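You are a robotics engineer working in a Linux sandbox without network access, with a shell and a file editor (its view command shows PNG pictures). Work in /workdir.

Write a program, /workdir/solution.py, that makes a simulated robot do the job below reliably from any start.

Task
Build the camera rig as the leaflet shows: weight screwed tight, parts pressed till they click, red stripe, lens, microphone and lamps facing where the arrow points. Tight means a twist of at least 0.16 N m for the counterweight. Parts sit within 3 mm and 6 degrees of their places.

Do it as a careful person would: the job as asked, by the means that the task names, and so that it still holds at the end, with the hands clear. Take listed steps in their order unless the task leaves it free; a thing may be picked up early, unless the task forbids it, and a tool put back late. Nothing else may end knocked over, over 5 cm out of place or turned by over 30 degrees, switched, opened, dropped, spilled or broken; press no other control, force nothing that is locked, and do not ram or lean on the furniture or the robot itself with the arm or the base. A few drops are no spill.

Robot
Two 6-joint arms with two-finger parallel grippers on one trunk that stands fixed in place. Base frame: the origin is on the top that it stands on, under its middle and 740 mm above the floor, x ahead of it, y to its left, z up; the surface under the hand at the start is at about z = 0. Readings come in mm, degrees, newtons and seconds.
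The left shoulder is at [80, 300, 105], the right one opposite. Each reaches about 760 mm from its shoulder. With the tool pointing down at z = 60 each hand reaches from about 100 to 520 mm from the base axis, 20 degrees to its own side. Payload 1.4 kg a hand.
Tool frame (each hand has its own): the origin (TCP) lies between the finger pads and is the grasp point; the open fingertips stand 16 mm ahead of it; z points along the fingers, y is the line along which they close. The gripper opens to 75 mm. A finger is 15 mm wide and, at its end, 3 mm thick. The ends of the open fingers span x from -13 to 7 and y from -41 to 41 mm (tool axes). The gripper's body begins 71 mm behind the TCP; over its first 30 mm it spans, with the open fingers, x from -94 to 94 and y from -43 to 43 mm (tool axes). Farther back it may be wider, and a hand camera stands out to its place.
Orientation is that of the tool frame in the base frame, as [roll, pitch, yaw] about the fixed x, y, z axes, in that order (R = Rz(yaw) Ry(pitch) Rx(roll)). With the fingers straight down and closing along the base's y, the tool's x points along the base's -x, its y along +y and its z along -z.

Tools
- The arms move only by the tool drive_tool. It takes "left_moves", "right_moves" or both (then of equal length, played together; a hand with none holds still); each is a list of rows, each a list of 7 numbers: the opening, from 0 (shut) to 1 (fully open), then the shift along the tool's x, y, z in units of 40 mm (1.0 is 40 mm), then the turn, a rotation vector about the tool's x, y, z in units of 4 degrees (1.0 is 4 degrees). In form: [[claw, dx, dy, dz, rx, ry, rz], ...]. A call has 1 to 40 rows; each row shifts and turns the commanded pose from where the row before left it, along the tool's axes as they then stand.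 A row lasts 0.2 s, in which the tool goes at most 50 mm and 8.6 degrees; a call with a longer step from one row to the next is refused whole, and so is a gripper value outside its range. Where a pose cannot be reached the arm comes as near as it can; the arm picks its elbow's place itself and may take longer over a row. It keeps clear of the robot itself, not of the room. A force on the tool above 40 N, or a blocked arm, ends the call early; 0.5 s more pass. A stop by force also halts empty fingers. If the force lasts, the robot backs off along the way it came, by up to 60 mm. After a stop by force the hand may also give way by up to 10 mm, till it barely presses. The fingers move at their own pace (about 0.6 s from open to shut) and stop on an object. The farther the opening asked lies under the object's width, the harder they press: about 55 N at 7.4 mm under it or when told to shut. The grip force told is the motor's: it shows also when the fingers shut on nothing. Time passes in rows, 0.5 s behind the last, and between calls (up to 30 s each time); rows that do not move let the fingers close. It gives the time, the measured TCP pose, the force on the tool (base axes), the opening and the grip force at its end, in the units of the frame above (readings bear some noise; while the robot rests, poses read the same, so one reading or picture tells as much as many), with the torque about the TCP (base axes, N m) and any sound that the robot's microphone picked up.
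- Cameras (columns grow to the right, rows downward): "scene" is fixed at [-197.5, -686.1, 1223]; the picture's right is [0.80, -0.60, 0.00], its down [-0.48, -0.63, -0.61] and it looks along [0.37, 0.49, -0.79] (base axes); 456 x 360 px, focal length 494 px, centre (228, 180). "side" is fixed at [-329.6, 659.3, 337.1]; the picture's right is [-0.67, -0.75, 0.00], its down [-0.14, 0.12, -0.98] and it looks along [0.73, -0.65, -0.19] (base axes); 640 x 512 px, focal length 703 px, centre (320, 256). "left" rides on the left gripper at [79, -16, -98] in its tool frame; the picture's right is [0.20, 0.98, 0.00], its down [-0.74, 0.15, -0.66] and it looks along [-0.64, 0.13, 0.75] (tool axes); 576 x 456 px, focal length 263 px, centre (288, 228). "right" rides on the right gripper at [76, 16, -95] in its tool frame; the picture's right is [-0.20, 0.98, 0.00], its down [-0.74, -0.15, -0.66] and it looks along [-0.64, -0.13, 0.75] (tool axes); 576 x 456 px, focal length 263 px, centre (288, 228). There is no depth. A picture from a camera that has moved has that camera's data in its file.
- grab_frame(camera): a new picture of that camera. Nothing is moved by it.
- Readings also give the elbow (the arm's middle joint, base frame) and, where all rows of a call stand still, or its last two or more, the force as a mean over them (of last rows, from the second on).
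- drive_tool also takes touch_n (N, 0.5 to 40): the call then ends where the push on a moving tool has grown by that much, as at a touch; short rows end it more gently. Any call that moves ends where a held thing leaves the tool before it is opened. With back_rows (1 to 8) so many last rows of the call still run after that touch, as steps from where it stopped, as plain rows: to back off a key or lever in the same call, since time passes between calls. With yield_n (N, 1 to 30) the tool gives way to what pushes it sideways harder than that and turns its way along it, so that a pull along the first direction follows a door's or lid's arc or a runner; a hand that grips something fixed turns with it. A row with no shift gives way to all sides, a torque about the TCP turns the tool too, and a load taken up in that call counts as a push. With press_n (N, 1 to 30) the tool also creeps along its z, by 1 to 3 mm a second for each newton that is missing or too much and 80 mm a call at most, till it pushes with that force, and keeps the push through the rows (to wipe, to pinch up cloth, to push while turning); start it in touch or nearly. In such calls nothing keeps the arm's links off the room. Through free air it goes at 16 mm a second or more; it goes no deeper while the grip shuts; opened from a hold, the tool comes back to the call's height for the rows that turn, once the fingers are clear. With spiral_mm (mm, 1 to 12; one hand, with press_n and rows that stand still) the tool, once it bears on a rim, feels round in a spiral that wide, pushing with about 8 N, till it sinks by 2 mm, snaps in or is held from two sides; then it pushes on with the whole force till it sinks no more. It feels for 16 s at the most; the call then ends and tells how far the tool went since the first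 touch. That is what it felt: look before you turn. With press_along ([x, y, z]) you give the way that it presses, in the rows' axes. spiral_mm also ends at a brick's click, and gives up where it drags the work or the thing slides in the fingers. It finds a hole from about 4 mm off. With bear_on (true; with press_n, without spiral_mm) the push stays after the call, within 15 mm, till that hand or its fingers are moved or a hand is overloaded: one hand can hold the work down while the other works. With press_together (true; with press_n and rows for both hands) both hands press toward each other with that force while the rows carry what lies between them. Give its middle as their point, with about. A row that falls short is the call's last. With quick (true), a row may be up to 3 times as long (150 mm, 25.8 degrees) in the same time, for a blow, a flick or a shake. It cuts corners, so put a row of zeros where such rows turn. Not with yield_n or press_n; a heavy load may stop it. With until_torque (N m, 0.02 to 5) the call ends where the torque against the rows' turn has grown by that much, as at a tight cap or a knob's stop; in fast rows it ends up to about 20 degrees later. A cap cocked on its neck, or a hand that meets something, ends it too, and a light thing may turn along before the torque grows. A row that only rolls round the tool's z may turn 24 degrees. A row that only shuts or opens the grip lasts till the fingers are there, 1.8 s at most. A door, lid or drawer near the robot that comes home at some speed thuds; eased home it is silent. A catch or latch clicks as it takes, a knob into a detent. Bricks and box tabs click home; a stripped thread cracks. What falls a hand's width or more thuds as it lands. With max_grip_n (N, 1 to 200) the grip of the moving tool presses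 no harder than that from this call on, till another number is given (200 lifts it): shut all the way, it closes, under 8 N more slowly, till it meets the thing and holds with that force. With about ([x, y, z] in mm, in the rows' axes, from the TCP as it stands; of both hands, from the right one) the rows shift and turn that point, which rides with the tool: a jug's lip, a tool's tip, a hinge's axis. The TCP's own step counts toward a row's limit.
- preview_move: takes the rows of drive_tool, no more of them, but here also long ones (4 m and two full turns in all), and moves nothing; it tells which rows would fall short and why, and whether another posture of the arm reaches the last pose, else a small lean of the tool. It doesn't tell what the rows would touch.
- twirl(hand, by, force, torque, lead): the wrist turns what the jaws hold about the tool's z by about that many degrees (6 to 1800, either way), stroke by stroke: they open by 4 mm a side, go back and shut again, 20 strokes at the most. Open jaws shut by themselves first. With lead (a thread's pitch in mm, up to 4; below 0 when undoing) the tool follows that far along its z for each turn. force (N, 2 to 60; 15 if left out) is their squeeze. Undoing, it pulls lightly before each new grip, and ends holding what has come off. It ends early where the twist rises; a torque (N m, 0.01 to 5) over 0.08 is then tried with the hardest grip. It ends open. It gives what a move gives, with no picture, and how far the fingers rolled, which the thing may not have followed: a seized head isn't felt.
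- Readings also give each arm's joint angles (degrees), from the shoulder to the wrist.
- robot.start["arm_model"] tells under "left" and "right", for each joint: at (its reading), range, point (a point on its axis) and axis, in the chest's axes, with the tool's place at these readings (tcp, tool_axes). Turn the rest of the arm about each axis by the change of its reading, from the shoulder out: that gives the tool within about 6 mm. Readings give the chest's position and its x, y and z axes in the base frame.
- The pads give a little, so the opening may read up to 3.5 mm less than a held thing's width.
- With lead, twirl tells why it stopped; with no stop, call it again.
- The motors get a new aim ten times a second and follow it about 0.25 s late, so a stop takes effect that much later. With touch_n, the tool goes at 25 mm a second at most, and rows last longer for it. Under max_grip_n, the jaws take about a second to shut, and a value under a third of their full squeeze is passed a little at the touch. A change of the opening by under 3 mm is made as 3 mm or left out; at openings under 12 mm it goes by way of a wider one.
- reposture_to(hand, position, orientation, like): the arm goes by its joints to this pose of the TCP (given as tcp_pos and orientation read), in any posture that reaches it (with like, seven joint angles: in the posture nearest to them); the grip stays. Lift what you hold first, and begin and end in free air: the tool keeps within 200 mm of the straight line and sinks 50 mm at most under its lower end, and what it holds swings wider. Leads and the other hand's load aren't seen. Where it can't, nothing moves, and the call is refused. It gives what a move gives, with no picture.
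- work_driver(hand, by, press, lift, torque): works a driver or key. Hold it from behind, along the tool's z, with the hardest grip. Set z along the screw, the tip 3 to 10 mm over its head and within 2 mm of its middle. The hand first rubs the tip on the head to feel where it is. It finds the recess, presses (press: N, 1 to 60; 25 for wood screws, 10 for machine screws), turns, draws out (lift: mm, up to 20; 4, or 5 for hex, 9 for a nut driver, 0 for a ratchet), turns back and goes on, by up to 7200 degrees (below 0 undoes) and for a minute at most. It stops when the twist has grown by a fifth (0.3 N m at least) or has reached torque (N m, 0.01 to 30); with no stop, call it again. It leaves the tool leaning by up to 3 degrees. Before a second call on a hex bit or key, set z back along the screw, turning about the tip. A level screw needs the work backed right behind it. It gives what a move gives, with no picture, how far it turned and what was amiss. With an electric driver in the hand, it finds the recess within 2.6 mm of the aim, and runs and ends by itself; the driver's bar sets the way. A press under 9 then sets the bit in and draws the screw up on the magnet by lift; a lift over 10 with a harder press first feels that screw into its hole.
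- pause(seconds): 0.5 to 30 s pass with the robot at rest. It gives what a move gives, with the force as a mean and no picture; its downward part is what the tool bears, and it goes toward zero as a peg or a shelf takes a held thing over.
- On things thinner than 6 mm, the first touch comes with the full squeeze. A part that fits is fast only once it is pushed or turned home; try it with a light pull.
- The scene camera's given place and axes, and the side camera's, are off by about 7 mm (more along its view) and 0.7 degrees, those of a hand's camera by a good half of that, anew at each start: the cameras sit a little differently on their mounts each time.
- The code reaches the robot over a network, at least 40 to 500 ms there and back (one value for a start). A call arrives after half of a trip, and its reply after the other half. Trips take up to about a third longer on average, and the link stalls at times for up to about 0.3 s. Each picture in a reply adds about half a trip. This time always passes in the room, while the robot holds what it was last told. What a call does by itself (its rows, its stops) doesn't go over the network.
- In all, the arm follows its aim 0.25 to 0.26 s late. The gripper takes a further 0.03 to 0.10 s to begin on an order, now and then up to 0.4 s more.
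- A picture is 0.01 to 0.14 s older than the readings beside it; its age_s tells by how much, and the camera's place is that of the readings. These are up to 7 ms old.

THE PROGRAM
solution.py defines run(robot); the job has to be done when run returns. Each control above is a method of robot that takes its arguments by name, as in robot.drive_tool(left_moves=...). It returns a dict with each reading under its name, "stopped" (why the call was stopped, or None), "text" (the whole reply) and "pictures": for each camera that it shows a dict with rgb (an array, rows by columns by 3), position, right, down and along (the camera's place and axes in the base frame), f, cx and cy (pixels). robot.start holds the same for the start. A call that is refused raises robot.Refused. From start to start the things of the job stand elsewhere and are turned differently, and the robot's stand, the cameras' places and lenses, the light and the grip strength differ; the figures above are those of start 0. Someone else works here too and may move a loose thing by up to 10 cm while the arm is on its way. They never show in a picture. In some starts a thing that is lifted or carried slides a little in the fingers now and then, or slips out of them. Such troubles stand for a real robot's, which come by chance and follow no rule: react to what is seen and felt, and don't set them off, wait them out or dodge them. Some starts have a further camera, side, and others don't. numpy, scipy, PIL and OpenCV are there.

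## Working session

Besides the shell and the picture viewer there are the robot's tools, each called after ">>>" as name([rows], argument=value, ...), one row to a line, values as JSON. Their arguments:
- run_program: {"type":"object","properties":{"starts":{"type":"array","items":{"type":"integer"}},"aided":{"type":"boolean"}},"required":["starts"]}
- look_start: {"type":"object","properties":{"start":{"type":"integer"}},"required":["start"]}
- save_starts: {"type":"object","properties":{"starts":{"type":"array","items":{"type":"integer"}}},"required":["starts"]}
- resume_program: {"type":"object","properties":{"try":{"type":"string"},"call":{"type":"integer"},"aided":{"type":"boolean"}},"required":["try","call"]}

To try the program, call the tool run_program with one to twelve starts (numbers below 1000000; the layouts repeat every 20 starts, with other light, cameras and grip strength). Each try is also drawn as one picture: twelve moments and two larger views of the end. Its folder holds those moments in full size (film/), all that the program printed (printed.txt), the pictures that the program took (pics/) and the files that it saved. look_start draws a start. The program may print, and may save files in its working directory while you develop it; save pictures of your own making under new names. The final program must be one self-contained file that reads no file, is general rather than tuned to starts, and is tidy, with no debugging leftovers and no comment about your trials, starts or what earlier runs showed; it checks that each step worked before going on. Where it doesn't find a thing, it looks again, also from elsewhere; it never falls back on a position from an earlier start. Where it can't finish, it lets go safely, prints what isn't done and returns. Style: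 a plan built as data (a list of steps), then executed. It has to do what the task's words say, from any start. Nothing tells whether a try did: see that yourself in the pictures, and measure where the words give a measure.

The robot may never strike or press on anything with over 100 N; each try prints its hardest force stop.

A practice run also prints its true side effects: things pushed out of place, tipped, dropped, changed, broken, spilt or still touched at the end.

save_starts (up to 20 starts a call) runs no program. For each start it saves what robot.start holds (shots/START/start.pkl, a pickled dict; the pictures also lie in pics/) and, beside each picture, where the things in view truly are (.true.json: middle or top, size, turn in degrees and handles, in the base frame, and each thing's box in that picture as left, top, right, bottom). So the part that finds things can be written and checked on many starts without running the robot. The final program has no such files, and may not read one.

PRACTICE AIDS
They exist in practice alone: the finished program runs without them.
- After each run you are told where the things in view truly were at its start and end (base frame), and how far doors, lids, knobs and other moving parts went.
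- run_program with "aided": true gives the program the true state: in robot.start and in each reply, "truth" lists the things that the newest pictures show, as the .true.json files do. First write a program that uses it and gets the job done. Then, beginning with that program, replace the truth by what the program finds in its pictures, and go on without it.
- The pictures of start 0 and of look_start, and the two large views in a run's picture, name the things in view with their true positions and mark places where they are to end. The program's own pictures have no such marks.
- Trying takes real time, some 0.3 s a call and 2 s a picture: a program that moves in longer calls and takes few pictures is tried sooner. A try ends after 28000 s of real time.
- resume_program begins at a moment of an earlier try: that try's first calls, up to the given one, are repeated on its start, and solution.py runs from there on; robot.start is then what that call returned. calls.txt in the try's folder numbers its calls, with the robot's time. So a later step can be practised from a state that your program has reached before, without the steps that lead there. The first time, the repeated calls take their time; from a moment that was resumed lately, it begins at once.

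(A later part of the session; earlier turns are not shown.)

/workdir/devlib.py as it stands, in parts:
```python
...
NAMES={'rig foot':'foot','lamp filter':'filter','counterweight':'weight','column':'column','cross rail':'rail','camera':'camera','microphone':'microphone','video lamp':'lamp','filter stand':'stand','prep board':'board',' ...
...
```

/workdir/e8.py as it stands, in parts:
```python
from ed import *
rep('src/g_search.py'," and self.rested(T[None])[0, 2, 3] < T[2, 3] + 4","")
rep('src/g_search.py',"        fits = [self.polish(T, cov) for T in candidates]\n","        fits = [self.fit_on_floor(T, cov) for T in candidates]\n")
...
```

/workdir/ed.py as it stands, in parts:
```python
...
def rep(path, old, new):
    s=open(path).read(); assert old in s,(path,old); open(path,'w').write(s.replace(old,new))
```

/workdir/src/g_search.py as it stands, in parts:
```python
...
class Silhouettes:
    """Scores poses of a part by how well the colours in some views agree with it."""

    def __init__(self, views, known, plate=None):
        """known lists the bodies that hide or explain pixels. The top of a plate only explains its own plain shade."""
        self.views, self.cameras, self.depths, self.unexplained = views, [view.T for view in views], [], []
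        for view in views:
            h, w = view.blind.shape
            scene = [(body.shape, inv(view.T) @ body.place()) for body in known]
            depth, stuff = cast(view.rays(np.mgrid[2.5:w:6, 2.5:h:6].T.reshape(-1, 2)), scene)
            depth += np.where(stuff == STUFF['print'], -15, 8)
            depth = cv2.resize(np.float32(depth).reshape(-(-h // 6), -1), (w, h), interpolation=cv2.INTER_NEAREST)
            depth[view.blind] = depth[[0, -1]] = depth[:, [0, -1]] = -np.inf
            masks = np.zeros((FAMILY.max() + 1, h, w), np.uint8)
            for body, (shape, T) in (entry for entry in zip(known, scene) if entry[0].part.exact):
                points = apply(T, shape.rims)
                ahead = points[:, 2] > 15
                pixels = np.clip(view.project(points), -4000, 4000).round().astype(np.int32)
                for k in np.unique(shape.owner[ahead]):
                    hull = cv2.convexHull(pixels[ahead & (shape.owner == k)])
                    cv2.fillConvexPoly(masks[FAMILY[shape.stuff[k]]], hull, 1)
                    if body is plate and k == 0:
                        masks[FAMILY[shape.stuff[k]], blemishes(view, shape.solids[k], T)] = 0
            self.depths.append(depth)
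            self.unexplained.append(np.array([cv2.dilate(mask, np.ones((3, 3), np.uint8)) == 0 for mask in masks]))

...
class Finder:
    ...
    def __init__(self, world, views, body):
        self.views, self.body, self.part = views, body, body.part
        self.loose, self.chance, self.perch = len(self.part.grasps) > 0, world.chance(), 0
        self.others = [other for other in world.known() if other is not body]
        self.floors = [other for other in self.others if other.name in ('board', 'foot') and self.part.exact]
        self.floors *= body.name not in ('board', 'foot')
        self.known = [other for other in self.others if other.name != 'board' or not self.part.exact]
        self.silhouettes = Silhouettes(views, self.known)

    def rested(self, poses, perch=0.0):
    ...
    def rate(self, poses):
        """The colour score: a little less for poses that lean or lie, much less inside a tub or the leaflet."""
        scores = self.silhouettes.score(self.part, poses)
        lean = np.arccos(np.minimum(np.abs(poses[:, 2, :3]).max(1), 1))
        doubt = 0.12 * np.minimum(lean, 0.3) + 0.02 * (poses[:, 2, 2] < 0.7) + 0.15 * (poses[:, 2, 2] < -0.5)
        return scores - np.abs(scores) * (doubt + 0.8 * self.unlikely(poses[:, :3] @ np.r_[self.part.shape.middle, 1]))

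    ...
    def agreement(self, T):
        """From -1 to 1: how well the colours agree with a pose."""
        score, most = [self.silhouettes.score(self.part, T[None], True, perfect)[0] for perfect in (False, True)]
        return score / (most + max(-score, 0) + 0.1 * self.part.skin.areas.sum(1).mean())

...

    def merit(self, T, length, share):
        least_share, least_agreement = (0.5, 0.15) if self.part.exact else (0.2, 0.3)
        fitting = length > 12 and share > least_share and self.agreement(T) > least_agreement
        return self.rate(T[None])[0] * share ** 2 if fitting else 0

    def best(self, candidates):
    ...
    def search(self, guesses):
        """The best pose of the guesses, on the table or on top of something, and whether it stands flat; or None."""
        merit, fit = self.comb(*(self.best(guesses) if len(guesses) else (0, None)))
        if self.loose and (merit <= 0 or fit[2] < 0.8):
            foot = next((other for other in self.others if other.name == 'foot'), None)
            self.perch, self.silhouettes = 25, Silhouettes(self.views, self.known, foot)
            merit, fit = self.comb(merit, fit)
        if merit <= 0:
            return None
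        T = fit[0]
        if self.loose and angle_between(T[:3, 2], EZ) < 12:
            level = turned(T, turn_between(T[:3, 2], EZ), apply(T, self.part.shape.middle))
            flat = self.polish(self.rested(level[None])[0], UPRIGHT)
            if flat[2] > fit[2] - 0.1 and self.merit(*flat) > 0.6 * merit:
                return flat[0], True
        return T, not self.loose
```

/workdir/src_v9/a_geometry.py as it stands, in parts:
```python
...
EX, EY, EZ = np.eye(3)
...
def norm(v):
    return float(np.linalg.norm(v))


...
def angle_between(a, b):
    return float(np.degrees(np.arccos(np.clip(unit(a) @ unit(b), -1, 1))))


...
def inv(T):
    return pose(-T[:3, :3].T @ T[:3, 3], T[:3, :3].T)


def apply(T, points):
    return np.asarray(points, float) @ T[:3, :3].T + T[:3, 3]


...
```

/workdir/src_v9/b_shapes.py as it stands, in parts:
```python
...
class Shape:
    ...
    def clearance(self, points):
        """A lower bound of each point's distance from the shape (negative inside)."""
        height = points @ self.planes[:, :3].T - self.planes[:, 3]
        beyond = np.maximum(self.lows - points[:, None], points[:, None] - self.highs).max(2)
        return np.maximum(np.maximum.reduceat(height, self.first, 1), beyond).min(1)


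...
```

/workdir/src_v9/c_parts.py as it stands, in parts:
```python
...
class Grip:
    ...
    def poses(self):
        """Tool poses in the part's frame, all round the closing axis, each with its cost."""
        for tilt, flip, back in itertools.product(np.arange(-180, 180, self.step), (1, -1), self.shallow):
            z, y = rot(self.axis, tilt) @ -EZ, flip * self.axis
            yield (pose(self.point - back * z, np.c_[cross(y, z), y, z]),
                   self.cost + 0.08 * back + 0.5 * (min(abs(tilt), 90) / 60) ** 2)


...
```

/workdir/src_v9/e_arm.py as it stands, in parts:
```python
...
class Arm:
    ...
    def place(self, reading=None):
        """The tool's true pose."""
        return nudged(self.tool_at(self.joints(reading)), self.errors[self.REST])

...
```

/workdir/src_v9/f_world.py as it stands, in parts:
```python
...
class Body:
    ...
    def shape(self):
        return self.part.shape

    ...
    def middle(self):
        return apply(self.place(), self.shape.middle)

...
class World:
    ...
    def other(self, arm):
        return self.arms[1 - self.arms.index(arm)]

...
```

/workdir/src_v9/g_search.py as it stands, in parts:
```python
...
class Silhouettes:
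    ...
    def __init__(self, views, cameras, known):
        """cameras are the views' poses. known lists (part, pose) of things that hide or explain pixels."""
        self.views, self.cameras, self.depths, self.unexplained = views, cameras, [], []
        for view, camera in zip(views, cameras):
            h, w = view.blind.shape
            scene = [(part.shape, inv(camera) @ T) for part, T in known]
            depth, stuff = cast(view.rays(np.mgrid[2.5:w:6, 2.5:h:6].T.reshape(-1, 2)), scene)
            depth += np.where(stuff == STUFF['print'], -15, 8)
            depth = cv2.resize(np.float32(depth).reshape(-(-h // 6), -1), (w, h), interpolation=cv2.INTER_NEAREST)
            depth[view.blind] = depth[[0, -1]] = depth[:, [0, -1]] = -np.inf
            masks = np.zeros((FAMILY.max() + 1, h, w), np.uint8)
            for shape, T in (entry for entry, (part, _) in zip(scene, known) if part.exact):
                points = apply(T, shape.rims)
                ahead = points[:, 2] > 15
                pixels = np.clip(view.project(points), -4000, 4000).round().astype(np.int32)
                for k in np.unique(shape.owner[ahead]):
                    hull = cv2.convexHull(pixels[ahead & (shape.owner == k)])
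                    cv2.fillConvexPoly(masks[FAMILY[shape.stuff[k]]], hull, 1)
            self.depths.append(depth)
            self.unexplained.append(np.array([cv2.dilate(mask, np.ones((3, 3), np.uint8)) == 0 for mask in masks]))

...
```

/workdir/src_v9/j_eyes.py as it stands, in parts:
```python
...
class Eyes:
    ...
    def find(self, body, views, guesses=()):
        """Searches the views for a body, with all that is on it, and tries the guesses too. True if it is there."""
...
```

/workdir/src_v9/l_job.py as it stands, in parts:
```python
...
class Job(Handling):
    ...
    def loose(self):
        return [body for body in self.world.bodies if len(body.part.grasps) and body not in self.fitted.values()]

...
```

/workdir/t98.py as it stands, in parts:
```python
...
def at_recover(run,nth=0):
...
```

```bash
cd /workdir && cat src/k_legs.py src/l_job.py
```

```text
# ---------------------------------------------------------------- choosing grasps

REGRASP_COST = 5.0
SKEWS = (0, 9, -9)


class Target:
    """Poses that a body may be put at, how deep it goes in there, with which grasps, and what it costs to go on."""

    def __init__(self, places, depth=0.0, wanted=True, onward=0.0):
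        self.places, self.depth, self.wanted = np.array(places), depth, wanted
        self.onward = np.broadcast_to(onward, len(self.places))


class Leg:
    """One hand's share in moving a body: to a place, or into the other hand.

    The body is first renamed to its like pose. In that frame the tool takes it at 'take' and has it at 'hold'."""

    def __init__(self, cost=np.inf, arm=None, part=None, grasp=None, like=None, hold=None, skew=0, place=None):
        self.cost, self.arm, self.like, self.hold, self.place = cost, arm, like, hold, place
        self.depth, self.last, self.next = 0.0, False, None
        if part:
            self.grip, self.rises, self.take = part.grips[grasp], part.rises[grasp], hold @ pose(R=rot(EX, skew))

    def suits(self, body):
        """Whether the body lies in the leg's hand as planned."""
        return body.parent is self.arm and max(gap(inv(body.T), self.hold)) < 5


def cheapest(*legs):
    return min(legs, key=lambda leg: leg.cost)


class Mover:
    """Plans how a body gets to its seat, if need be by way of other places or of the other hand."""

    def __init__(self, world, body, depth=0.0):
        """depth is how deep the body now sits in something."""
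        self.world, self.body, self.part = world, body, body.part
        self.rooms = [Room(world, arm, [body], alone=True) for arm in world.arms]
        if body.held:
            self.part = self.part.with_grasp(inv(body.T), body.parent.grip)
            self.takes = np.full((2, 1, len(self.part.grasps)), np.inf)
            self.likes, self.skews = np.zeros((2,) + self.takes.shape, int)
            self.takes[world.arms.index(body.parent), 0, -1] = 0
        else:
            options = [self.costs(Target([body.place()], depth), skew) for skew in SKEWS[:1 if depth else None]]
            costs, likes = np.swapaxes(options, 0, 1)
            self.skews, self.takes = costs.argmin(0), costs.min(0) + self.part.costs
            self.likes = np.take_along_axis(likes, self.skews[None], 0)[0].astype(int)

    def costs(self, target, skew=0, wanted=(True, True)):
        """Costs and like poses, each by arm, place and grasp."""
        found = [room.grasp_costs(self.part, target.places, target.depth, want & target.wanted, skew)
                 for room, want in zip(self.rooms, wanted)]
        return np.array([costs for costs, _ in found]), np.array([likes for _, likes in found])

    def ends(self, target):
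        """What it costs to get to the target with each arm and grasp."""
        return (self.costs(target)[0] + target.onward[:, None]).min(1, keepdims=True) + self.part.costs

    def taking(self, cost, a, g, like=0, place=None):
        first, second = self.part.symmetries[[self.likes[a, 0, g], like]]
        return Leg(cost, self.world.arms[a], self.part, g, first @ inv(second), second @ self.part.grasps[g],
                   SKEWS[self.skews[a, 0, g]], place)

    def leg(self, target):
        """The best leg to one of the target's places."""
        if not len(target.places):
            return Leg()
        puts, likes = self.costs(target, wanted=np.isfinite(self.takes[:, 0]))
        way = np.linalg.norm(target.places[:, :3, 3] - self.body.place()[:3, 3], axis=1)
        total = self.takes + puts + (target.onward + way / 400)[:, None]
        a, p, g = np.unravel_index(total.argmin(), total.shape)
        leg = self.taking(total[a, p, g], a, g, likes[a, p, g], target.places[p])
        leg.depth = target.depth
        return leg

    def by_way_of(self, stops, target):
        """The best leg to one of the stops, from which a second one gets to the target."""
        ends, best = self.ends(target), Leg()
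        for batch in np.array_split(stops.places, 1 + len(stops.places) // 200):
            onward = (self.costs(Target(batch, stops.depth), wanted=np.isfinite(ends[:, 0]))[0] + ends).min((0, 2))
            onward += np.linalg.norm(batch[:, :3, 3] - target.places[0, :3, 3], axis=1) / 400 + 1
            good = np.isfinite(onward)
            best = cheapest(best, self.leg(Target(batch[good], stops.depth, onward=onward[good])))
            if best.cost < 1.5 * REGRASP_COST:
                break
        return best

    def hand_to_hand(self, target):
        """The best leg into the other hand, from which the body gets to the target with at most one more handover."""
        part, ends = self.part, self.ends(target)[:, 0]
        for _ in range(2):
            further, options = np.full(ends.shape, np.inf), []
            for a in (0, 1):
                for g in np.argsort(ends[1 - a])[:min(30, np.isfinite(ends[1 - a]).sum())]:
                    for hold in part.symmetries @ part.grasps[g]:
                        room = part.room_beside(hold, part.grips[g])
                        costs = np.where(room > 2, ends[1 - a, g] + 3 + 12 / np.abs(room), np.inf)
                        further[a] = np.minimum(further[a], costs + part.costs)
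                        costs += self.takes[a, 0]
                        options += [(costs[h], a, h, g, hold) for h in np.flatnonzero(np.isfinite(costs))]
            for cost, a, h, g, hold in sorted(options, key=lambda option: option[0])[:25]:
                leg = self.taking(cost, a, h)
                leg.next = Leg(0, self.world.arms[1 - a], part, g, np.eye(4), hold)
                leg.place = self.meeting(leg)
                if leg.place is not None:
                    return leg
            ends = further
        return Leg()

    def meeting(self, leg):
        """A pose of the body in the air at which it can pass from the leg's hand to the next; or None."""
        chance, count = self.world.chance(), 30000
        places = np.tile(np.eye(4), (count, 1, 1))
        places[:, :3, :3] = Rotation.from_quat(chance.normal(size=(count, 4))).as_matrix()
        places[:, :3, 3] = chance.uniform((130, -150, 100), (450, 150, 420), (count, 3))
        costs, balls = places[:, 2, 3] / 300, []
        for side in (leg, leg.next):
            for back in (0, BACK_OFF):
                margin = side.arm.margin(side.arm.solve(places @ side.hold @ pose(-back * EZ)))
                places, costs = places[margin > 5], (costs + 5 / np.maximum(margin, 5))[margin > 5]
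        if not len(places):
            return None
        for side in (leg, leg.next):
            room, arm = self.rooms[self.world.arms.index(side.arm)], side.arm
            q = arm.solve(np.array([places @ side.hold @ pose(-back * EZ) for back in (0, BACK_OFF)]))
            costs += np.abs(q[0] - HOME)[:, 1:4].sum(1) / 300
            for stage in q:
                clear = room.arm_clearance(stage, np.r_[arm.hand_balls(40), carried(inv(side.hold), self.part.balls)])
                costs += np.where(clear > 8, 20 / np.abs(clear), np.inf)
            balls.append(np.concatenate([arm.link_balls(q[0]), carried(arm.tool_at(q[0]), WRIST_BALLS)], 1))
        costs[apart(*balls) < 20] = np.inf
        return places[costs.argmin()] if np.isfinite(costs).any() else None

    def free_places(self, R, site):
        """Poses in random order at which the body, turned by R, lies flat and clear of the rest and of the site."""
        board = next(body for body in self.world.bodies if body.name == 'board')
        chance, count = self.world.chance(), 3000
        places = stepped(np.c_[chance.uniform((140, -480), (520, 480), (count, 2)), np.zeros((count, 3)),
                               chance.uniform(-np.pi, np.pi, count)])
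        lying = pose(R=R)
        lying[2, 3] = -apply(lying, self.part.balls[:, :3])[:, 2].min()
        places = places @ lying
        points = apply(inv(board.place()), carried(places, self.part.balls)[..., :3])
        beyond = (np.abs(points[..., :2]) - board.shape.high[:2]).max(2)
        on_board = beyond.max(1) < -6
        places[on_board, 2, 3] += BOARD_TOP
        places = places[on_board | (beyond.min(1) > 8)]
        room = Room(self.world, self.world.arms[0], [self.body, board], alone=True)
        room.add(*site, 15)
        return places[room.gaps(carried(places, self.part.balls))[:, 1:].min(1) > 15][:1000]

    def towards(self, seat, site, slots=None):
        """The next leg towards a seat. A body that only stands in slots may also pass from hand to hand."""
        best = self.leg(seat)
        best.last = True
        if best.cost < REGRASP_COST + 1:
            return best
        stops = slots or Target(self.free_places(np.eye(3), site))
        best = cheapest(best, self.by_way_of(stops, seat))
        if slots and best.cost > 2 * REGRASP_COST:
            best = cheapest(best, self.hand_to_hand(seat))
        elif np.isinf(best.cost) and angle_between(self.body.place()[:3, 2], EZ) > 5:
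            nearness = np.linalg.norm(stops.places[:, :3, 3] - seat.places[0, :3, 3], axis=1) / 100
            near = np.argsort(nearness)[:300]
            upright = Target(stops.places[near], onward=nearness[near])
            best = cheapest(self.leg(upright), self.by_way_of(self.aside(site), upright))
        return self.away(site, slots) if np.isinf(best.cost) and self.body.held else best

    def away(self, site, slots=None):
        """A leg that gets the held body out of the hand: in its stablest way if it can, if need be a little askew."""
        axis = self.part.grasps[-1][:3, 1]
        turns = [side @ rot(axis, sign * lean) for sides in (SIDES_DOWN[1:3] if slots else SIDES_DOWN[:1], SIDES_DOWN)
                 for lean in range(0, 48, 8) for side in sides for sign in (1, -1)[:1 + bool(lean)]]
        targets = itertools.chain([slots] if slots else [], (Target(self.free_places(R, site)) for R in turns))
        return next((leg for leg in map(self.leg, targets) if np.isfinite(leg.cost)), Leg())

    def aside(self, site):
        """Free places for the body, on the side that is now lowest."""
        return Target(self.free_places(max(SIDES_DOWN, key=lambda R: R[2] @ self.body.place()[2, :3]), site))


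def fingertip_pose(world, body):
    """The arm and the pose of its shut hand that best bear on a body's crown, and the point on the tool that does."""
    turns = np.array([rot(EZ, heading) @ rot(EY, 180 - lean) @ rot(EZ, roll) for lean in range(5, 55, 5)
                      for heading in range(0, 360, 15) for roll in range(0, 360, 90)])
    corners = np.array([(x, y, FINGER[0, 0]) for x in FINGER[0, 1:3] for y in (-FINGER[0, 3], FINGER[0, 3])])
    weights = np.exp(-turns[:, 2] @ corners.T)
    tips = weights @ corners / weights.sum(1, keepdims=True)
    tools = np.tile(np.eye(4), (len(turns), 1, 1))
    tools[:, :3, :3], tools[:, :3, 3] = turns, apply(body.place(), body.part.crown) - (turns @ tips[..., None])[..., 0]
    options = []
    for arm in world.arms:
        low, near, high = q = arm.solve(np.array([pose(z * EZ) @ tools for z in (-12, 15, LIFT)]))
        margin, balls = arm.margin(q).min(0), arm.hand_balls(0)
        index = np.flatnonzero(margin > 3)
        if len(index):
            room = np.minimum(Room(world, arm, alone=True).arm_clearance(near[index], balls) - 6,
                              Room(world, arm, [body], alone=True).arm_clearance(low[index], balls))
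            way = np.linalg.norm(tools[index, :3, 3] - arm.place()[:3, 3], axis=1)
            costs = 4 * turns[index, 2, 2] + 6 / margin[index] + 6 / np.maximum(room, 0.1) + way / 600
            options += [(cost, arm, k) for cost, k, clear in zip(costs, index, room) if clear > 2]
    if not options:
        raise Setback(f'there is no room to press on the {body.name}')
    _, arm, k = min(options, key=lambda option: option[0])
    return arm, tools[k], tips[k]


# ---------------------------------------------------------------- handling parts

SLOT_DEPTH, CHANNEL_DEPTH = 12.0, 44.0
# How far a part goes over its peg before it has to be pressed.
EASY_WAY = 5.5
# The most force (N) that a part is pressed home with.
PRESS = 34.0


class Handling:
    """Takes, carries, hands over and puts down bodies."""

    def __init__(self, robot):
        self.world, self.parts = World(robot), make_parts()
        self.hands = Hands(robot, self.world)
        self.eyes = Eyes(self.world, self.hands, self.parts)
        self.foot, self.board, self.stand = [self.new_body(kind) for kind in ('foot', 'board', 'stand')]

    def new_body(self, kind):
        return self.world.new_body(kind, self.parts[kind])

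    def sunk(self, body):
        """How deep a loose filter stands in its stand or, higher up, in a lamp."""
        if body.name != 'filter' or body.held or body.place()[2, 2] < 0.9:
            return 0.0
        return SLOT_DEPTH if body.place()[2, 3] < 100 else CHANNEL_DEPTH

    def mover(self, body):
        return Mover(self.world, body, self.sunk(body))

    def way_out(self, body, leg, tool):
        """How wide the fingers can open at a pose of the tool, and two poses on their way out from there."""
        room, narrow = Room(self.world, leg.arm, [body], alone=True), leg.arm.hand_balls(leg.grip.opening(0))
        stages, clear = room.ways_out(tool[None], narrow, leg.rises and (tool @ inv(leg.hold))[2, 2] > 0.96)
        beside = room.arm_clearance(leg.arm.solve(tool[None]), narrow)
        return leg.grip.opening(min(clear[0] + 2, beside[0])), stages[:, 0]

    def back_off(self, body, leg):
        """Opens the fingers and takes the hand away from the body."""
        opening, stages = self.way_out(body, leg, leg.arm.place())
        self.hands.grip(leg.arm, opening)
        self.hands.line(leg.arm, stages[0], 7)
        self.hands.line(leg.arm, stages[1])

    def reach(self, body, leg):
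        """Brings the open hand round the body, looking on the way. False if the body has moved too far for that."""
        arm, hands, planned = leg.arm, self.hands, body.place()
        arm.claw, stages = self.way_out(body, leg, planned @ leg.take)
        near, far = inv(planned) @ stages
        hands.travel(arm, arm.solve(planned @ far))
        self.eyes.check([arm], [body])
        if body.part.stray(planned, body.place()) > 8:
            return False
        spare = (arm.claw - leg.grip.width) / 2
        hands.settle(arm, body.place() @ far, max(spare / 4, 0.8), 3)
        hands.line(arm, body.place() @ near, 2 + spare)
        hands.settle(arm, body.place() @ near, max(spare / 4, 1), 2)
        tool = body.place() @ leg.take
        if not hands.settle(arm, tool, 1.2, 3) and gap(arm.place(), tool)[0] > 6:
            self.give_up(body, leg, f'the hand met something by the {body.name}')
        if leg.grip.dip:
            hands.line(arm, shifted(tool, -leg.grip.dip * EZ), 2)
        return True

    def give_up(self, body, leg, why):
        self.world.doubt(body)
        self.back_off(body, leg)
< truncated lines 281-454 >
...elf.screwed = {'foot': self.foot}, [], 0

    def todo(self):
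        return [step for step in PLAN if step not in self.done]

    def loose(self):
        return [body for body in self.world.bodies if len(body.part.grasps) and body not in self.fitted.values()]

    def site(self):
        """The box on the table that the rail will stand over."""
        return self.foot.place() @ pose((0, -15, 0)), (-140, -15, 0), (140, 15, 100)

    def seat(self, step):
        return self.fitted[step.onto].place() @ step.seat

    def find(self, step):
        world, eyes = self.world, self.eyes
        for arm in world.arms if not eyes.rounds else ():
            self.hands.follow(arm, [arm.joints(), HOME, mirrored(arm, PARKED)])
        views = eyes.look_round()
        eyes.calibrate(views, self.foot, self.board)
        if not self.foot.found:
            raise Miss('the foot and its board were not found')
        for slot in SLOTS:
            world.put(self.new_body('filter'), pose(slot), spread((1.5, 1.5, 0.3), 1), self.stand)
        for kind in ('leaflet', 'laundry tub', 'towel tub', 'napkin tub'):
            eyes.find(self.new_body(kind), views)
        eyes.find(self.stand, views)
        for kind in ('column', 'rail', 'camera', 'lamp', 'lamp', 'microphone', 'weight'):
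            eyes.find(self.new_body(kind), views)
        for body in self.loose():
            if not body.found and body.name != 'filter':
                eyes.find(body, views)
            if not body.found:
                world.doubt(body)

    def tidying(self, step):
        """A body that is in the hand or on the site for no reason, with a leg that puts it aside; or None."""
        others = [body for body in self.loose() if body.found and body.name not in (step.kind, 'filter')]
        if step.kind == 'rail' and not any(map(self.world.held_by, self.world.arms)):
            T, low, high = self.site()
            points = [apply(inv(T) @ body.place(), body.part.balls[:, :3]) for body in others]
            others = [body for body, p in zip(others, points) if np.maximum(low - p, p - high)[:, :2].max(1).min() < 12]
        else:
            others = [body for body in others if body.held]
        for body in others:
            mover = self.mover(body)
            leg = mover.leg(mover.aside(self.site()))
            if np.isfinite(leg.cost):
                return body, leg
        return None

    def free_slots(self, body):
        """The empty slots of the stand, if the body is a filter."""
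        places = [self.stand.place() @ pose(slot) for slot in SLOTS if self.stand.found]
        others = [other.place()[:3, 3] for other in self.loose() if other is not body and other.found]
        places = [T for T in places if all(norm(T[:3, 3] - p) > 10 for p in others)]
        return Target(places, SLOT_DEPTH) if body.name == 'filter' else None

    def next_leg(self, step, depth):
        """The body to use for a step, and its next leg. It only goes close by the tubs if it has to."""
        bodies, seat = [body for body in self.loose() if body.name == step.kind], Target([self.seat(step)], depth)
        usable = [body for body in bodies if body.held] or [body for body in bodies if body.found]
        for self.world.caution in CAUTIONS if usable else ():
            legs = [self.mover(body).towards(seat, self.site(), self.free_slots(body)) for body in usable]
            if np.isfinite(cheapest(*legs).cost):
                return min(zip(usable, legs), key=lambda option: option[1].cost)
        for body in bodies:
            self.world.doubt(body)
        raise Setback(f'no way was found to bring the {step.name}' if usable else f'the {step.name} was not found')

    def fetch(self, step, rim=0.0):
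        """Brings a step's part to just over its seat and the rim there. Returns it, its last leg and who watches."""
        for _ in range(16):
            body, leg = self.tidying(step) or self.next_leg(step, step.depth + rim + 2)
            self.world.rename(body, leg.like)
            if body.parent is not leg.arm:
                self.take(body, leg)
                if body.held and gap(inv(body.T), leg.hold)[0] > 14:
                    self.put_away(body)
            if not leg.suits(body):
                continue
            if leg.next:
                self.hand_over(body, leg)
            elif not leg.last:
                self.put_down(body, leg)
            else:
                arms = self.line_up(body, leg, self.fitted[step.onto], step.seat, step.depth + rim)
                if arms:
                    self.world.heard = ''
                    return body, leg, arms
        raise Setback(f'the {step.name} could not be brought to its seat')

    def leave(self, step, body, leg, arms, height=0.0):
        """Lets go of a part at its seat or, if it has not clicked, at this height; and sees that it stays there."""
        world, base = self.world, self.fitted[step.onto]
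        T, self.fitted[step.name] = shifted(step.seat, 0 if world.clicked() else height * EZ), body
        world.loosen(self.foot, FLAT / 2)
        self.let_go(body, leg, base, T)
        views = self.eyes.check(arms, [self.foot])
        if world.clicked():
            return
        if height and (not self.eyes.follow(body, views, LEANING) or body.part.stray(body.T, T) > 9):
            self.lose(body, f'the {step.name} did not stay on its peg')
        if not height:
            self.verify(step.name, views)

    def verify(self, name, views):
        if not self.eyes.sits(self.fitted[name], views):
            self.world.doubt(self.fitted[name])
            raise Setback(f'the {name} was not seen at its seat')

    def lose(self, body, why):
        """Takes a part to be loose again, and not known to be where it was."""
        self.world.put(body, body.place(), LEANING)
        self.world.doubt(body)
        raise Setback(why)

    def mount(self, step):
        """Sets the counterweight onto its stud, down to where the thread begins."""
        if step.name not in self.fitted:
            body, leg, arms = self.fetch(step)
            self.enter(body, self.foot, step.seat, step.depth, arms)
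            if not self.over_rim(body, self.foot, step.seat, step.depth):
                self.withdraw(body, self.foot, step.seat, step.depth, 'did not go over its stud')
            self.screwed = 0
            self.leave(step, body, leg, arms)

    def longest_stroke(self, body):
        """The leg whose hand can turn the counterweight farthest, and its poses on the way in the weight's frame."""
        grasp, best = np.argmin(body.part.grasps[:, 2, 2] + 0.01 * body.part.costs), (None, [])
        turns = np.array([pose(R=rot(EZ, -yaw)) @ body.part.grasps[grasp] for yaw in range(0, 720, TURN_STEP)])
        for arm in self.world.arms:
            tools = arm.eased(body.place() @ turns)
            q = arm.solve(tools)
            room = Room(self.world, arm, [body], alone=True).arm_clearance(q, arm.hand_balls(60))
            runs, count = ndimage.label((arm.margin(q) > 3) & (tools[:, 2, 2] < -0.998) & (room > 2))
            best = max([best] + [(arm, turns[runs == k + 1]) for k in range(count)], key=lambda run: len(run[1]))
        arm, turns = best
        if len(turns) < 6:
            raise Setback('there is no room to turn the counterweight')
        return Leg(0, arm, body.part, grasp, np.eye(4), turns[0]), turns[:41]

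    def stroke(self, arm, tools):
        """Turns the gripped counterweight through poses of the tool: briskly while it runs free, then step by step.

        Returns the last pose reached, and whether the twist has risen there and holds against a little more."""
        def reached():
            return int(np.argmin([gap(arm.place(), T)[1] for T in tools]))

        def holds(goal):
            return self.hands.drive(arm, [goal])[f'{arm.name}_moment'][2] > TIGHT

        brisk = tools[1:1 + max(FREE_TURN - self.screwed, 0) // TURN_STEP]
        ran_free = len(brisk) and not self.hands.drive(arm, brisk, until_torque=TIGHT)['stopped']
        if ran_free and len(brisk) == len(tools) - 1:
            return reached(), False
        for goal in tools[reached() + 1:]:
            if holds(goal) and holds(turned(arm.place(), rot(EZ, -1), arm.place()[:3, 3])):
                return reached(), True
        return reached(), False

    def tighten(self, step):
        """Screws the counterweight down, stroke by stroke. If it resists early, it has to do so in three grips."""
        body, hands = self.fitted[step.name], self.hands
        leg, turns = self.longest_stroke(body)
        arm, resisted, limit = leg.arm, 0, self.screwed + 2 * FREE_TURN
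        hands.make_way(arm)
        if not self.reach(body, leg):
            raise Setback('the counterweight has moved')
        while resisted < 3 and self.screwed < limit:
            hands.grip(arm, 0)
            if abs(arm.opening - leg.grip.width) > 3:
                break
            reached, tight = self.stroke(arm, arm.eased(shifted(body.place(), -0.5 * EZ) @ turns))
            self.screwed += TURN_STEP * max(reached, 1)
            resisted = (resisted + (3 if self.screwed > FREE_TURN else 1)) * tight
            body.T[2, 3] = max(body.T[2, 3] - THREAD_PITCH * TURN_STEP * reached / 360, step.seat[2, 3])
            hands.grip(arm, 60)
            if resisted < 3:
                hands.drive(arm, arm.eased(body.place() @ turns[reached::-1]))
                hands.settle(arm, arm.eased(body.place() @ turns[0]), 1.5, 2)
        self.back_off(body, leg)
        self.world.loosen(self.foot, FLAT)
        self.eyes.check([arm], [self.foot])
        if resisted < 3:
            self.world.doubt(body)
            raise Setback('the counterweight did not get tight')
        self.world.put(body, step.seat, SEATED, self.foot)
        body.tight = True

    def press(self, step):
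        """Sets a part onto its peg and presses it home: in the hand if that has it over the peg, or else on its top."""
        world, base = self.world, self.fitted[step.onto]
        if step.name not in self.fitted:
            body, leg, arms = self.fetch(step)
            self.enter(body, base, step.seat, step.depth, arms)
            if self.over_rim(body, base, step.seat, step.depth) and norm(leg.grip.point[:2]) < 20:
                way = self.height(body, base, step.seat) + 10
                self.hands.push(leg.arm, self.seat(step)[:3, 3], PRESS, way, world.clicked)
            if not world.clicked():
                self.eyes.check(arms, [body])
                askew = body.part.stray(body.place(), self.seat(step)) > 22
                if askew or not self.over_rim(body, base, step.seat, step.depth):
                    self.withdraw(body, base, step.seat, step.depth, 'did not go over its peg')
            self.leave(step, body, leg, arms, step.depth - EASY_WAY)
        body = self.fitted[step.name]
        if not world.clicked():
            self.press_on_top(body)
        if not world.clicked():
            self.lose(body, f'the {step.name} did not click')
        world.put(body, step.seat, play(body), base)

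    def slide(self, step):
        if step.name not in self.fitted:
            body, leg, arms = self.fetch(step, 8)
            self.slide_in(body, self.fitted[step.onto], step.seat, step.depth, arms)
            self.leave(step, body, leg, arms)

    def inspect(self, step):
        """Looks the rig over from both sides, and takes the hands clear."""
        world, views = self.world, []
        points = np.array([body.middle() for body in self.fitted.values()])
        for arm in world.arms:
            self.hands.make_way(arm)
            if self.eyes.go_to(arm, self.eyes.viewpoints(arm, points, EX, Room(world, arm))[:9:3]):
                views.append(self.eyes.view(arm))
            self.hands.park(arm)
        for name, body in self.fitted.items():
            if not body.tight:
                self.verify(name, views)

    def recover(self):
        """Finds everything afresh, and takes up again the steps of parts that have come off."""
        def seat(body):
            return self.seat(steps[0]) if steps and steps[0].kind == body.name and self.foot.found else None

        steps = [step for step in self.todo() if step.onto in self.fitted]
        for arm in self.world.arms:
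            self.hands.rise(arm)
        self.eyes.look_again(seat)
        for name, body in list(self.fitted.items()):
            if body.parent is None and body is not self.foot:
                del self.fitted[name]
                self.done = [step for step in self.done if step.name != name]
        if not self.foot.found:
            raise Setback('the foot was not found')

    def put_away(self, body, anyhow=False):
        """Puts a held body down on a free place. A filter goes into its stand or, unless anyhow, stays in the hand."""
        mover, slots = self.mover(body), self.free_slots(body)
        leg = mover.leg(slots) if slots and not anyhow else mover.away(self.site(), slots)
        if np.isfinite(leg.cost):
            self.world.rename(body, leg.like)
            self.put_down(body, leg)

    def retire(self):
        """Puts down whatever is held and takes the hands clear."""
        for arm in self.world.arms:
            for _ in range(3):
                try:
                    if self.world.held_by(arm):
                        self.put_away(self.world.held_by(arm), True)
                    self.hands.rise(arm)
                    self.hands.park(arm)
                except Exception as setback:
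                    print(f'While leaving off: {setback}.')

    def work(self):
        """Goes through the plan. After every other miss the part in hand is put down, and all is found afresh."""
        setbacks, unsure, afresh = self.world.setbacks, False, False
        while self.todo() and setbacks.count(self.todo()[0]) < TRIES:
            try:
                for body in [body for body in self.loose() if body.held and afresh]:
                    self.put_away(body)
                if unsure or self.world.doubted:
                    self.recover()
                step, unsure, afresh = self.todo()[0], False, False
                getattr(self, step.action)(step)
                self.done.append(step)
                self.world.mishaps.clear()
            except Exception as setback:  # A refused call or a failed reckoning is met like any other setback.
                print(f'Setback: {setback}.')
                setbacks.append(self.todo()[0])
                self.world.mishaps += self.world.goals.items()
                afresh = isinstance(setback, Miss) and not afresh and setbacks.count(setbacks[-1]) % 2 == 0
                unsure = bool(self.done) and (afresh or not isinstance(setback, Miss))
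            self.world.goals.clear()
        self.retire()
        for step in self.todo():
            print(f'Not done: {step.action} the {step.name}.')


def run(robot):
    Job(robot).work()
```

```bash
cd /workdir && cat > e1.py <<'EOF'
from ed import *
p='src/g_search.py'
rep(p,'''    def __init__(self, views, known, plate=None):
        """known lists the bodies that hide or explain pixels. The top of a plate only explains its own plain shade."""
        self.views, self.cameras, self.depths, self.unexplained = views, [view.T for view in views], [], []
        for view in views:
''','''    def __init__(self, views, cameras, known, plate=None):
        """cameras are the views' poses. known lists (part, pose) of things that hide or explain pixels.

        Of these, the part that is given as the plate only explains the plain shade of its top."""
        self.views, self.cameras, self.depths, self.unexplained = views, cameras, [], []
        for view, camera in zip(views, cameras):
''')
rep(p,"scene = [(body.shape, inv(view.T) @ body.place()) for body in known]","scene = [(part.shape, inv(camera) @ T) for part, T in known]")
rep(p,"for body, (shape, T) in (entry for entry in zip(known, scene) if entry[0].part.exact):","for part, shape, T in ((part, *entry) for (part, _), entry in zip(known, scene) if part.exact):")
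rep(p,"if body is plate and k == 0:","if part is plate and k == 0:")
rep(p,'''        self.known = [other for other in self.others if other.name != 'board' or not self.part.exact]
        self.silhouettes = Silhouettes(views, self.known)
''','''        self.known = [(b.part, b.place()) for b in self.others if b.name != 'board' or not self.part.exact]
        self.silhouettes = Silhouettes(views, [view.T for view in views], self.known)
''')
rep(p,'''            foot = next((other for other in self.others if other.name == 'foot'), None)
            self.perch, self.silhouettes = 25, Silhouettes(self.views, self.known, foot)
''','''            foot = next((other.part for other in self.others if other.name == 'foot'), None)
            self.perch, self.silhouettes = 25, Silhouettes(self.views, self.silhouettes.cameras, self.known, foot)
''')
EOF
python e1.py; cat > t99.py <<'EOF'
from t98 import *
import time
for spec in sys.argv[1:]:
    run,n=spec.split(':')
    try: job,V,body,place,truth=at_recover(run,int(n))
    except Exception as e: print(spec,'ERR',repr(e)); continue
    w=job.world
    if body is None:
        body=next((b for b in job.loose() if b.name=='weight'),None) if '233' in run else None
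        if body is None: print(spec,'no body'); continue
        body.T=body.parent=None
    ts=[t for t in truth if NAMES.get(t['name'])==body.name][:2]
    t0=time.process_time()
    if place is not None: w.doubted[body]=place
    ok=job.eyes.find(body,V)
    if ok:
        m=body.middle(); t=min(ts,key=lambda t:norm(np.array(t['centre'])-m))
        print(spec,body.name,'found',m.round(),'tilt',round(angle_between(body.place()[:3,2],EZ)),'true',t['centre'],t['tilt'],'t',round(time.process_time()-t0),flush=True)
    else: print(spec,body.name,'NOT found','true',ts[0]['centre'],round(time.process_time()-t0),flush=True)
EOF
cat cal.py both.sh; grep -n "class Shape" -A60 src/b_shapes.py | head -120
```

```text
from load import *
import os
_P=[]
_mp=make_parts
def cached_parts():
    import hashlib
    h=hashlib.md5(b''.join(open(f'/workdir/src/{n}.py','rb').read() for n in('b_shapes','c_parts'))).hexdigest()[:8]; f=f'/workdir/v/parts_{h}.pkl'
    if not _P:
        if not os.path.exists(f): pickle.dump(_mp(),open(f,'wb'))
        _P.append(pickle.load(open(f,'rb')))
    return _P[0]
import load; load.make_parts=cached_parts
def calibrated(run):
    r=Replay(run); job=Job(Recorder(r)); w=job.world; V=survey_views(r,w); f=f'/workdir/v/cal_{run}.pkl'
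    if os.path.exists(f): restore(job,pickle.load(open(f,'rb'))); job.eyes.place_cameras(V)
    else: job.eyes.calibrate(V,job.foot,job.board); pickle.dump(snapshot(job),open(f,'wb'))
    return job,V,r
def show(job,V,body):
    F=Finder(job.world,V,body)
    for rough,T in itertools.islice(F.sites(),5):
        m,f=F.best([*F.upright(T,2),*(F.toppled(T,4) if F.loose else ())]); print('  site',apply(T,body.shape.middle).round(),'rough %.0f'%rough,'->',np.r_[apply(f[0],body.shape.middle),rpy(f[0])[3:]].round(),'len %.0f share %.2f agree %.2f rate %.0f merit %.0f'%(f[1],f[2],F.agreement(f[0]),F.rate(f[0][None])[0],m))
def world_line(w): return ' '.join('%s%s'%(b.name[:4],np.r_[b.middle(),rpy(b.place())[3:]].round().astype(int).tolist() if b.found else '?') for b in w.bodies)
# both.sh script out args...  (two processes)
s=$1; o=$2; shift 2; a=(); b=(); i=0; for x in "$@"; do if (( i++ % 2 )); then b+=($x); else a+=($x); fi; done
python $s "${a[@]}" > $o.a 2>&1 & python $s "${b[@]}" > $o.b 2>&1; wait; cat $o.a $o.b | sort -t_ -k2 > $o; rm $o.a $o.b
77:class Shape:
78-    """A rigid set of solids, with sample points along their edges."""
79-
80-    def __init__(self, solids, spacing=3.0):
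81-        self.solids = solids
82-        self.planes = np.concatenate([s.planes for s in solids])
83-        self.first = np.cumsum([0] + [len(s.planes) for s in solids[:-1]])
84-        self.stuff = np.array([s.stuff for s in solids])
85-        self.corners = np.concatenate([s.corners for s in solids])
86-        self.lows = np.array([s.corners.min(0) - s.rounding for s in solids])
87-        self.highs = np.array([s.corners.max(0) + s.rounding for s in solids])
88-        self.low, self.high = self.lows.min(0), self.highs.max(0)
89-        self.middle, self.radius = (self.low + self.high) / 2, norm(self.high - self.low) / 2
90-        rows, offset = [], 0
91-        for k, s in enumerate(solids):
92-            for a, b, f, g in s.edges:
93-                length = norm(s.corners[b] - s.corners[a])
94-                if length > 0.8:
95-                    count = max(1, int(length / spacing))
96-                    rows += [(a + offset, b + offset, (i + 0.5) / count, self.first[k] + f,
97-                              self.first[k] + g, k, s.rounding, length / count) for i in range(count)]
98-            offset += len(s.corners)
99-        rows = np.array(rows)
100-        self.ends, self.share = rows[:, :2].astype(int), rows[:, 2:3]
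101-        a, b = self.corners[self.ends.T]
102-        self.points, self.tangents = a + (b - a) * self.share, unit(b - a)
103-        self.left, self.right = self.planes[rows[:, 3:5].astype(int).T, :3]
104-        self.owner, self.rounding, self.length = rows[:, 5].astype(int), rows[:, 6], rows[:, 7]
105-        self.sharp = (self.left * self.right).sum(1) < 0.5
106-        self.rims = self.points + self.rounding[:, None] * unit(self.left + self.right)
107-
108-    def entries(self, origin, rays):
109-        """How far along each ray it enters each solid (inf where it misses)."""
110-        slope = rays.astype(np.float32) @ self.planes[:, :3].T.astype(np.float32)
111-        slope[slope == 0] = 1e-9
112-        t = (self.planes[:, 3] - self.planes[:, :3] @ origin).astype(np.float32) / slope
113-        enter = np.maximum.reduceat(np.where(slope < 0, t, -np.inf), self.first, 1)
114-        leave = np.minimum.reduceat(np.where(slope > 0, t, np.inf), self.first, 1)
115-        return np.where((enter < leave) & (enter > 0), enter, np.inf)
116-
117-    def clearance(self, points):
118-        """A lower bound of each point's distance from the shape (negative inside)."""
119-        height = points @ self.planes[:, :3].T - self.planes[:, 3]
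120-        beyond = np.maximum(self.lows - points[:, None], points[:, None] - self.highs).max(2)
121-        return np.maximum(np.maximum.reduceat(height, self.first, 1), beyond).min(1)
122-
123-
124-class Skin:
125-    """Even sample points on a shape's surface, with the area each shows to each direction.
126-
127-    For each direction there is also a halo of points just outside the silhouette."""
128-
129-    def __init__(self, shape, count=160):
130-        chance = np.random.default_rng(0)
131-        points, normals, stuff = [], [], []
132-        density = 15 * count / shape.radius ** 2 / 6
133-        for solid in shape.solids:
134-            for plane, face in zip(solid.planes, solid.faces):
135-                ring = solid.swollen(face, plane[:3])
136-                for a, b in zip(ring[1:], ring[2:]):
137-                    many = chance.poisson(density * norm(cross(a - ring[0], b - ring[0])) / 2)
```

```bash
cd /workdir && cat > e2.py <<'EOF'
from ed import *
p='src/g_search.py'
rep(p,'''    def merit(self, T, length, share):
        least_share, least_agreement = (0.5, 0.15) if self.part.exact else (0.2, 0.3)
        fitting = length > 12 and share > least_share and self.agreement(T) > least_agreement
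        return self.rate(T[None])[0] * share ** 2 if fitting else 0
''','''    def clashes(self, T):
        """Whether a loose body at this pose would reach deep into another one."""
        points = apply(T, self.part.skin.points)
        return self.loose and any((other.shape.clearance(apply(inv(other.place()), points)) < -3).mean() > 0.2
                                  for other in self.others if other.part.exact and other not in self.floors)

    def merit(self, T, length, share):
        least_share, least_agreement = (0.5, 0.15) if self.part.exact else (0.2, 0.3)
        fitting = length > 12 and share > least_share and self.agreement(T) > least_agreement and not self.clashes(T)
        return self.rate(T[None])[0] * share ** 2 if fitting else 0
''')
EOF
python e2.py; grep -n RECOVER runs/026_start233/trace.txt; bash both.sh t99.py v/o99.txt 026_start233:0 026_start233:1 026_start233:2 026_start233:3; cat v/o99.txt
```

```text
42:RECOVER #48 ['weight']
92:RECOVER #93 ['weight']
143:RECOVER #139 ['weight']
194:RECOVER #185 ['weight']
237:RECOVER #223 ['weight']
288:RECOVER #269 ['weight']
337:RECOVER #313 ['weight']
026_start233:0 weight found [343.  14.  43.] tilt 0 true [342.0, 14.0, 43.0] 0 t 48
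026_start233:1 weight found [342.  13.  43.] tilt 0 true [342.0, 14.0, 43.0] 0 t 62
026_start233:2 weight found [342.  13.  43.] tilt 0 true [342.0, 14.0, 43.0] 0 t 52
026_start233:3 weight found [ 374. -430.   16.] tilt 0 true [342.0, 14.0, 43.0] 0 t 56
```

```bash
cd /workdir && bash both.sh t99.py v/o99.txt 026_start233:4 026_start233:5 026_start233:6 018_start121:0 019_start130:0 020_start140:0 020_start144:0 020_start150:0 023_start195:0 023_start195:2 023_start195:3 024_start205:1 024_start208:0 024_start208:1 026_start227:0; cat v/o99.txt
```

```text
018_start121:0 column found [237. 175.  23.] tilt 90 true [235.0, 174.0, 23.0] 90 t 4
019_start130:0 weight found [455. 100.  43.] tilt 2 true [455.0, 102.0, 42.0] 0 t 8
020_start140:0 weight found [ 278. -199.   27.] tilt 0 true [278.0, -197.0, 26.0] 0 t 5
020_start144:0 lamp found [418. -95.  24.] tilt 92 true [417.0, -94.0, 24.0] 92 t 4
020_start150:0 lamp found [307. 298.  23.] tilt 92 true [307.0, 297.0, 24.0] 92 t 5
023_start195:0 rail found [472. -99.  24.] tilt 0 true [471.0, -101.0, 24.0] 0 t 7
023_start195:2 no body
023_start195:3 lamp found [280. 145.  59.] tilt 0 true [280.0, 142.0, 58.0] 0 t 5
024_start205:1 lamp found [ 374. -124.   24.] tilt 92 true [375.0, -122.0, 24.0] 92 t 4
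024_start208:0 rail found [437. 156.  24.] tilt 0 true [437.0, 157.0, 24.0] 0 t 7
024_start208:1 lamp found [ 348. -265.   24.] tilt 99 true [347.0, -263.0, 24.0] 99 t 22
026_start227:0 camera found [222. 221.  47.] tilt 0 true [222.0, 221.0, 47.0] 0 t 5
026_start233:4 weight found [343.  14.  43.] tilt 0 true [342.0, 14.0, 43.0] 0 t 42
026_start233:5 weight NOT found true [342.0, 14.0, 43.0] 74
026_start233:6 weight found [369. 486.  16.] tilt 0 true [342.0, 14.0, 43.0] 0 t 69
```

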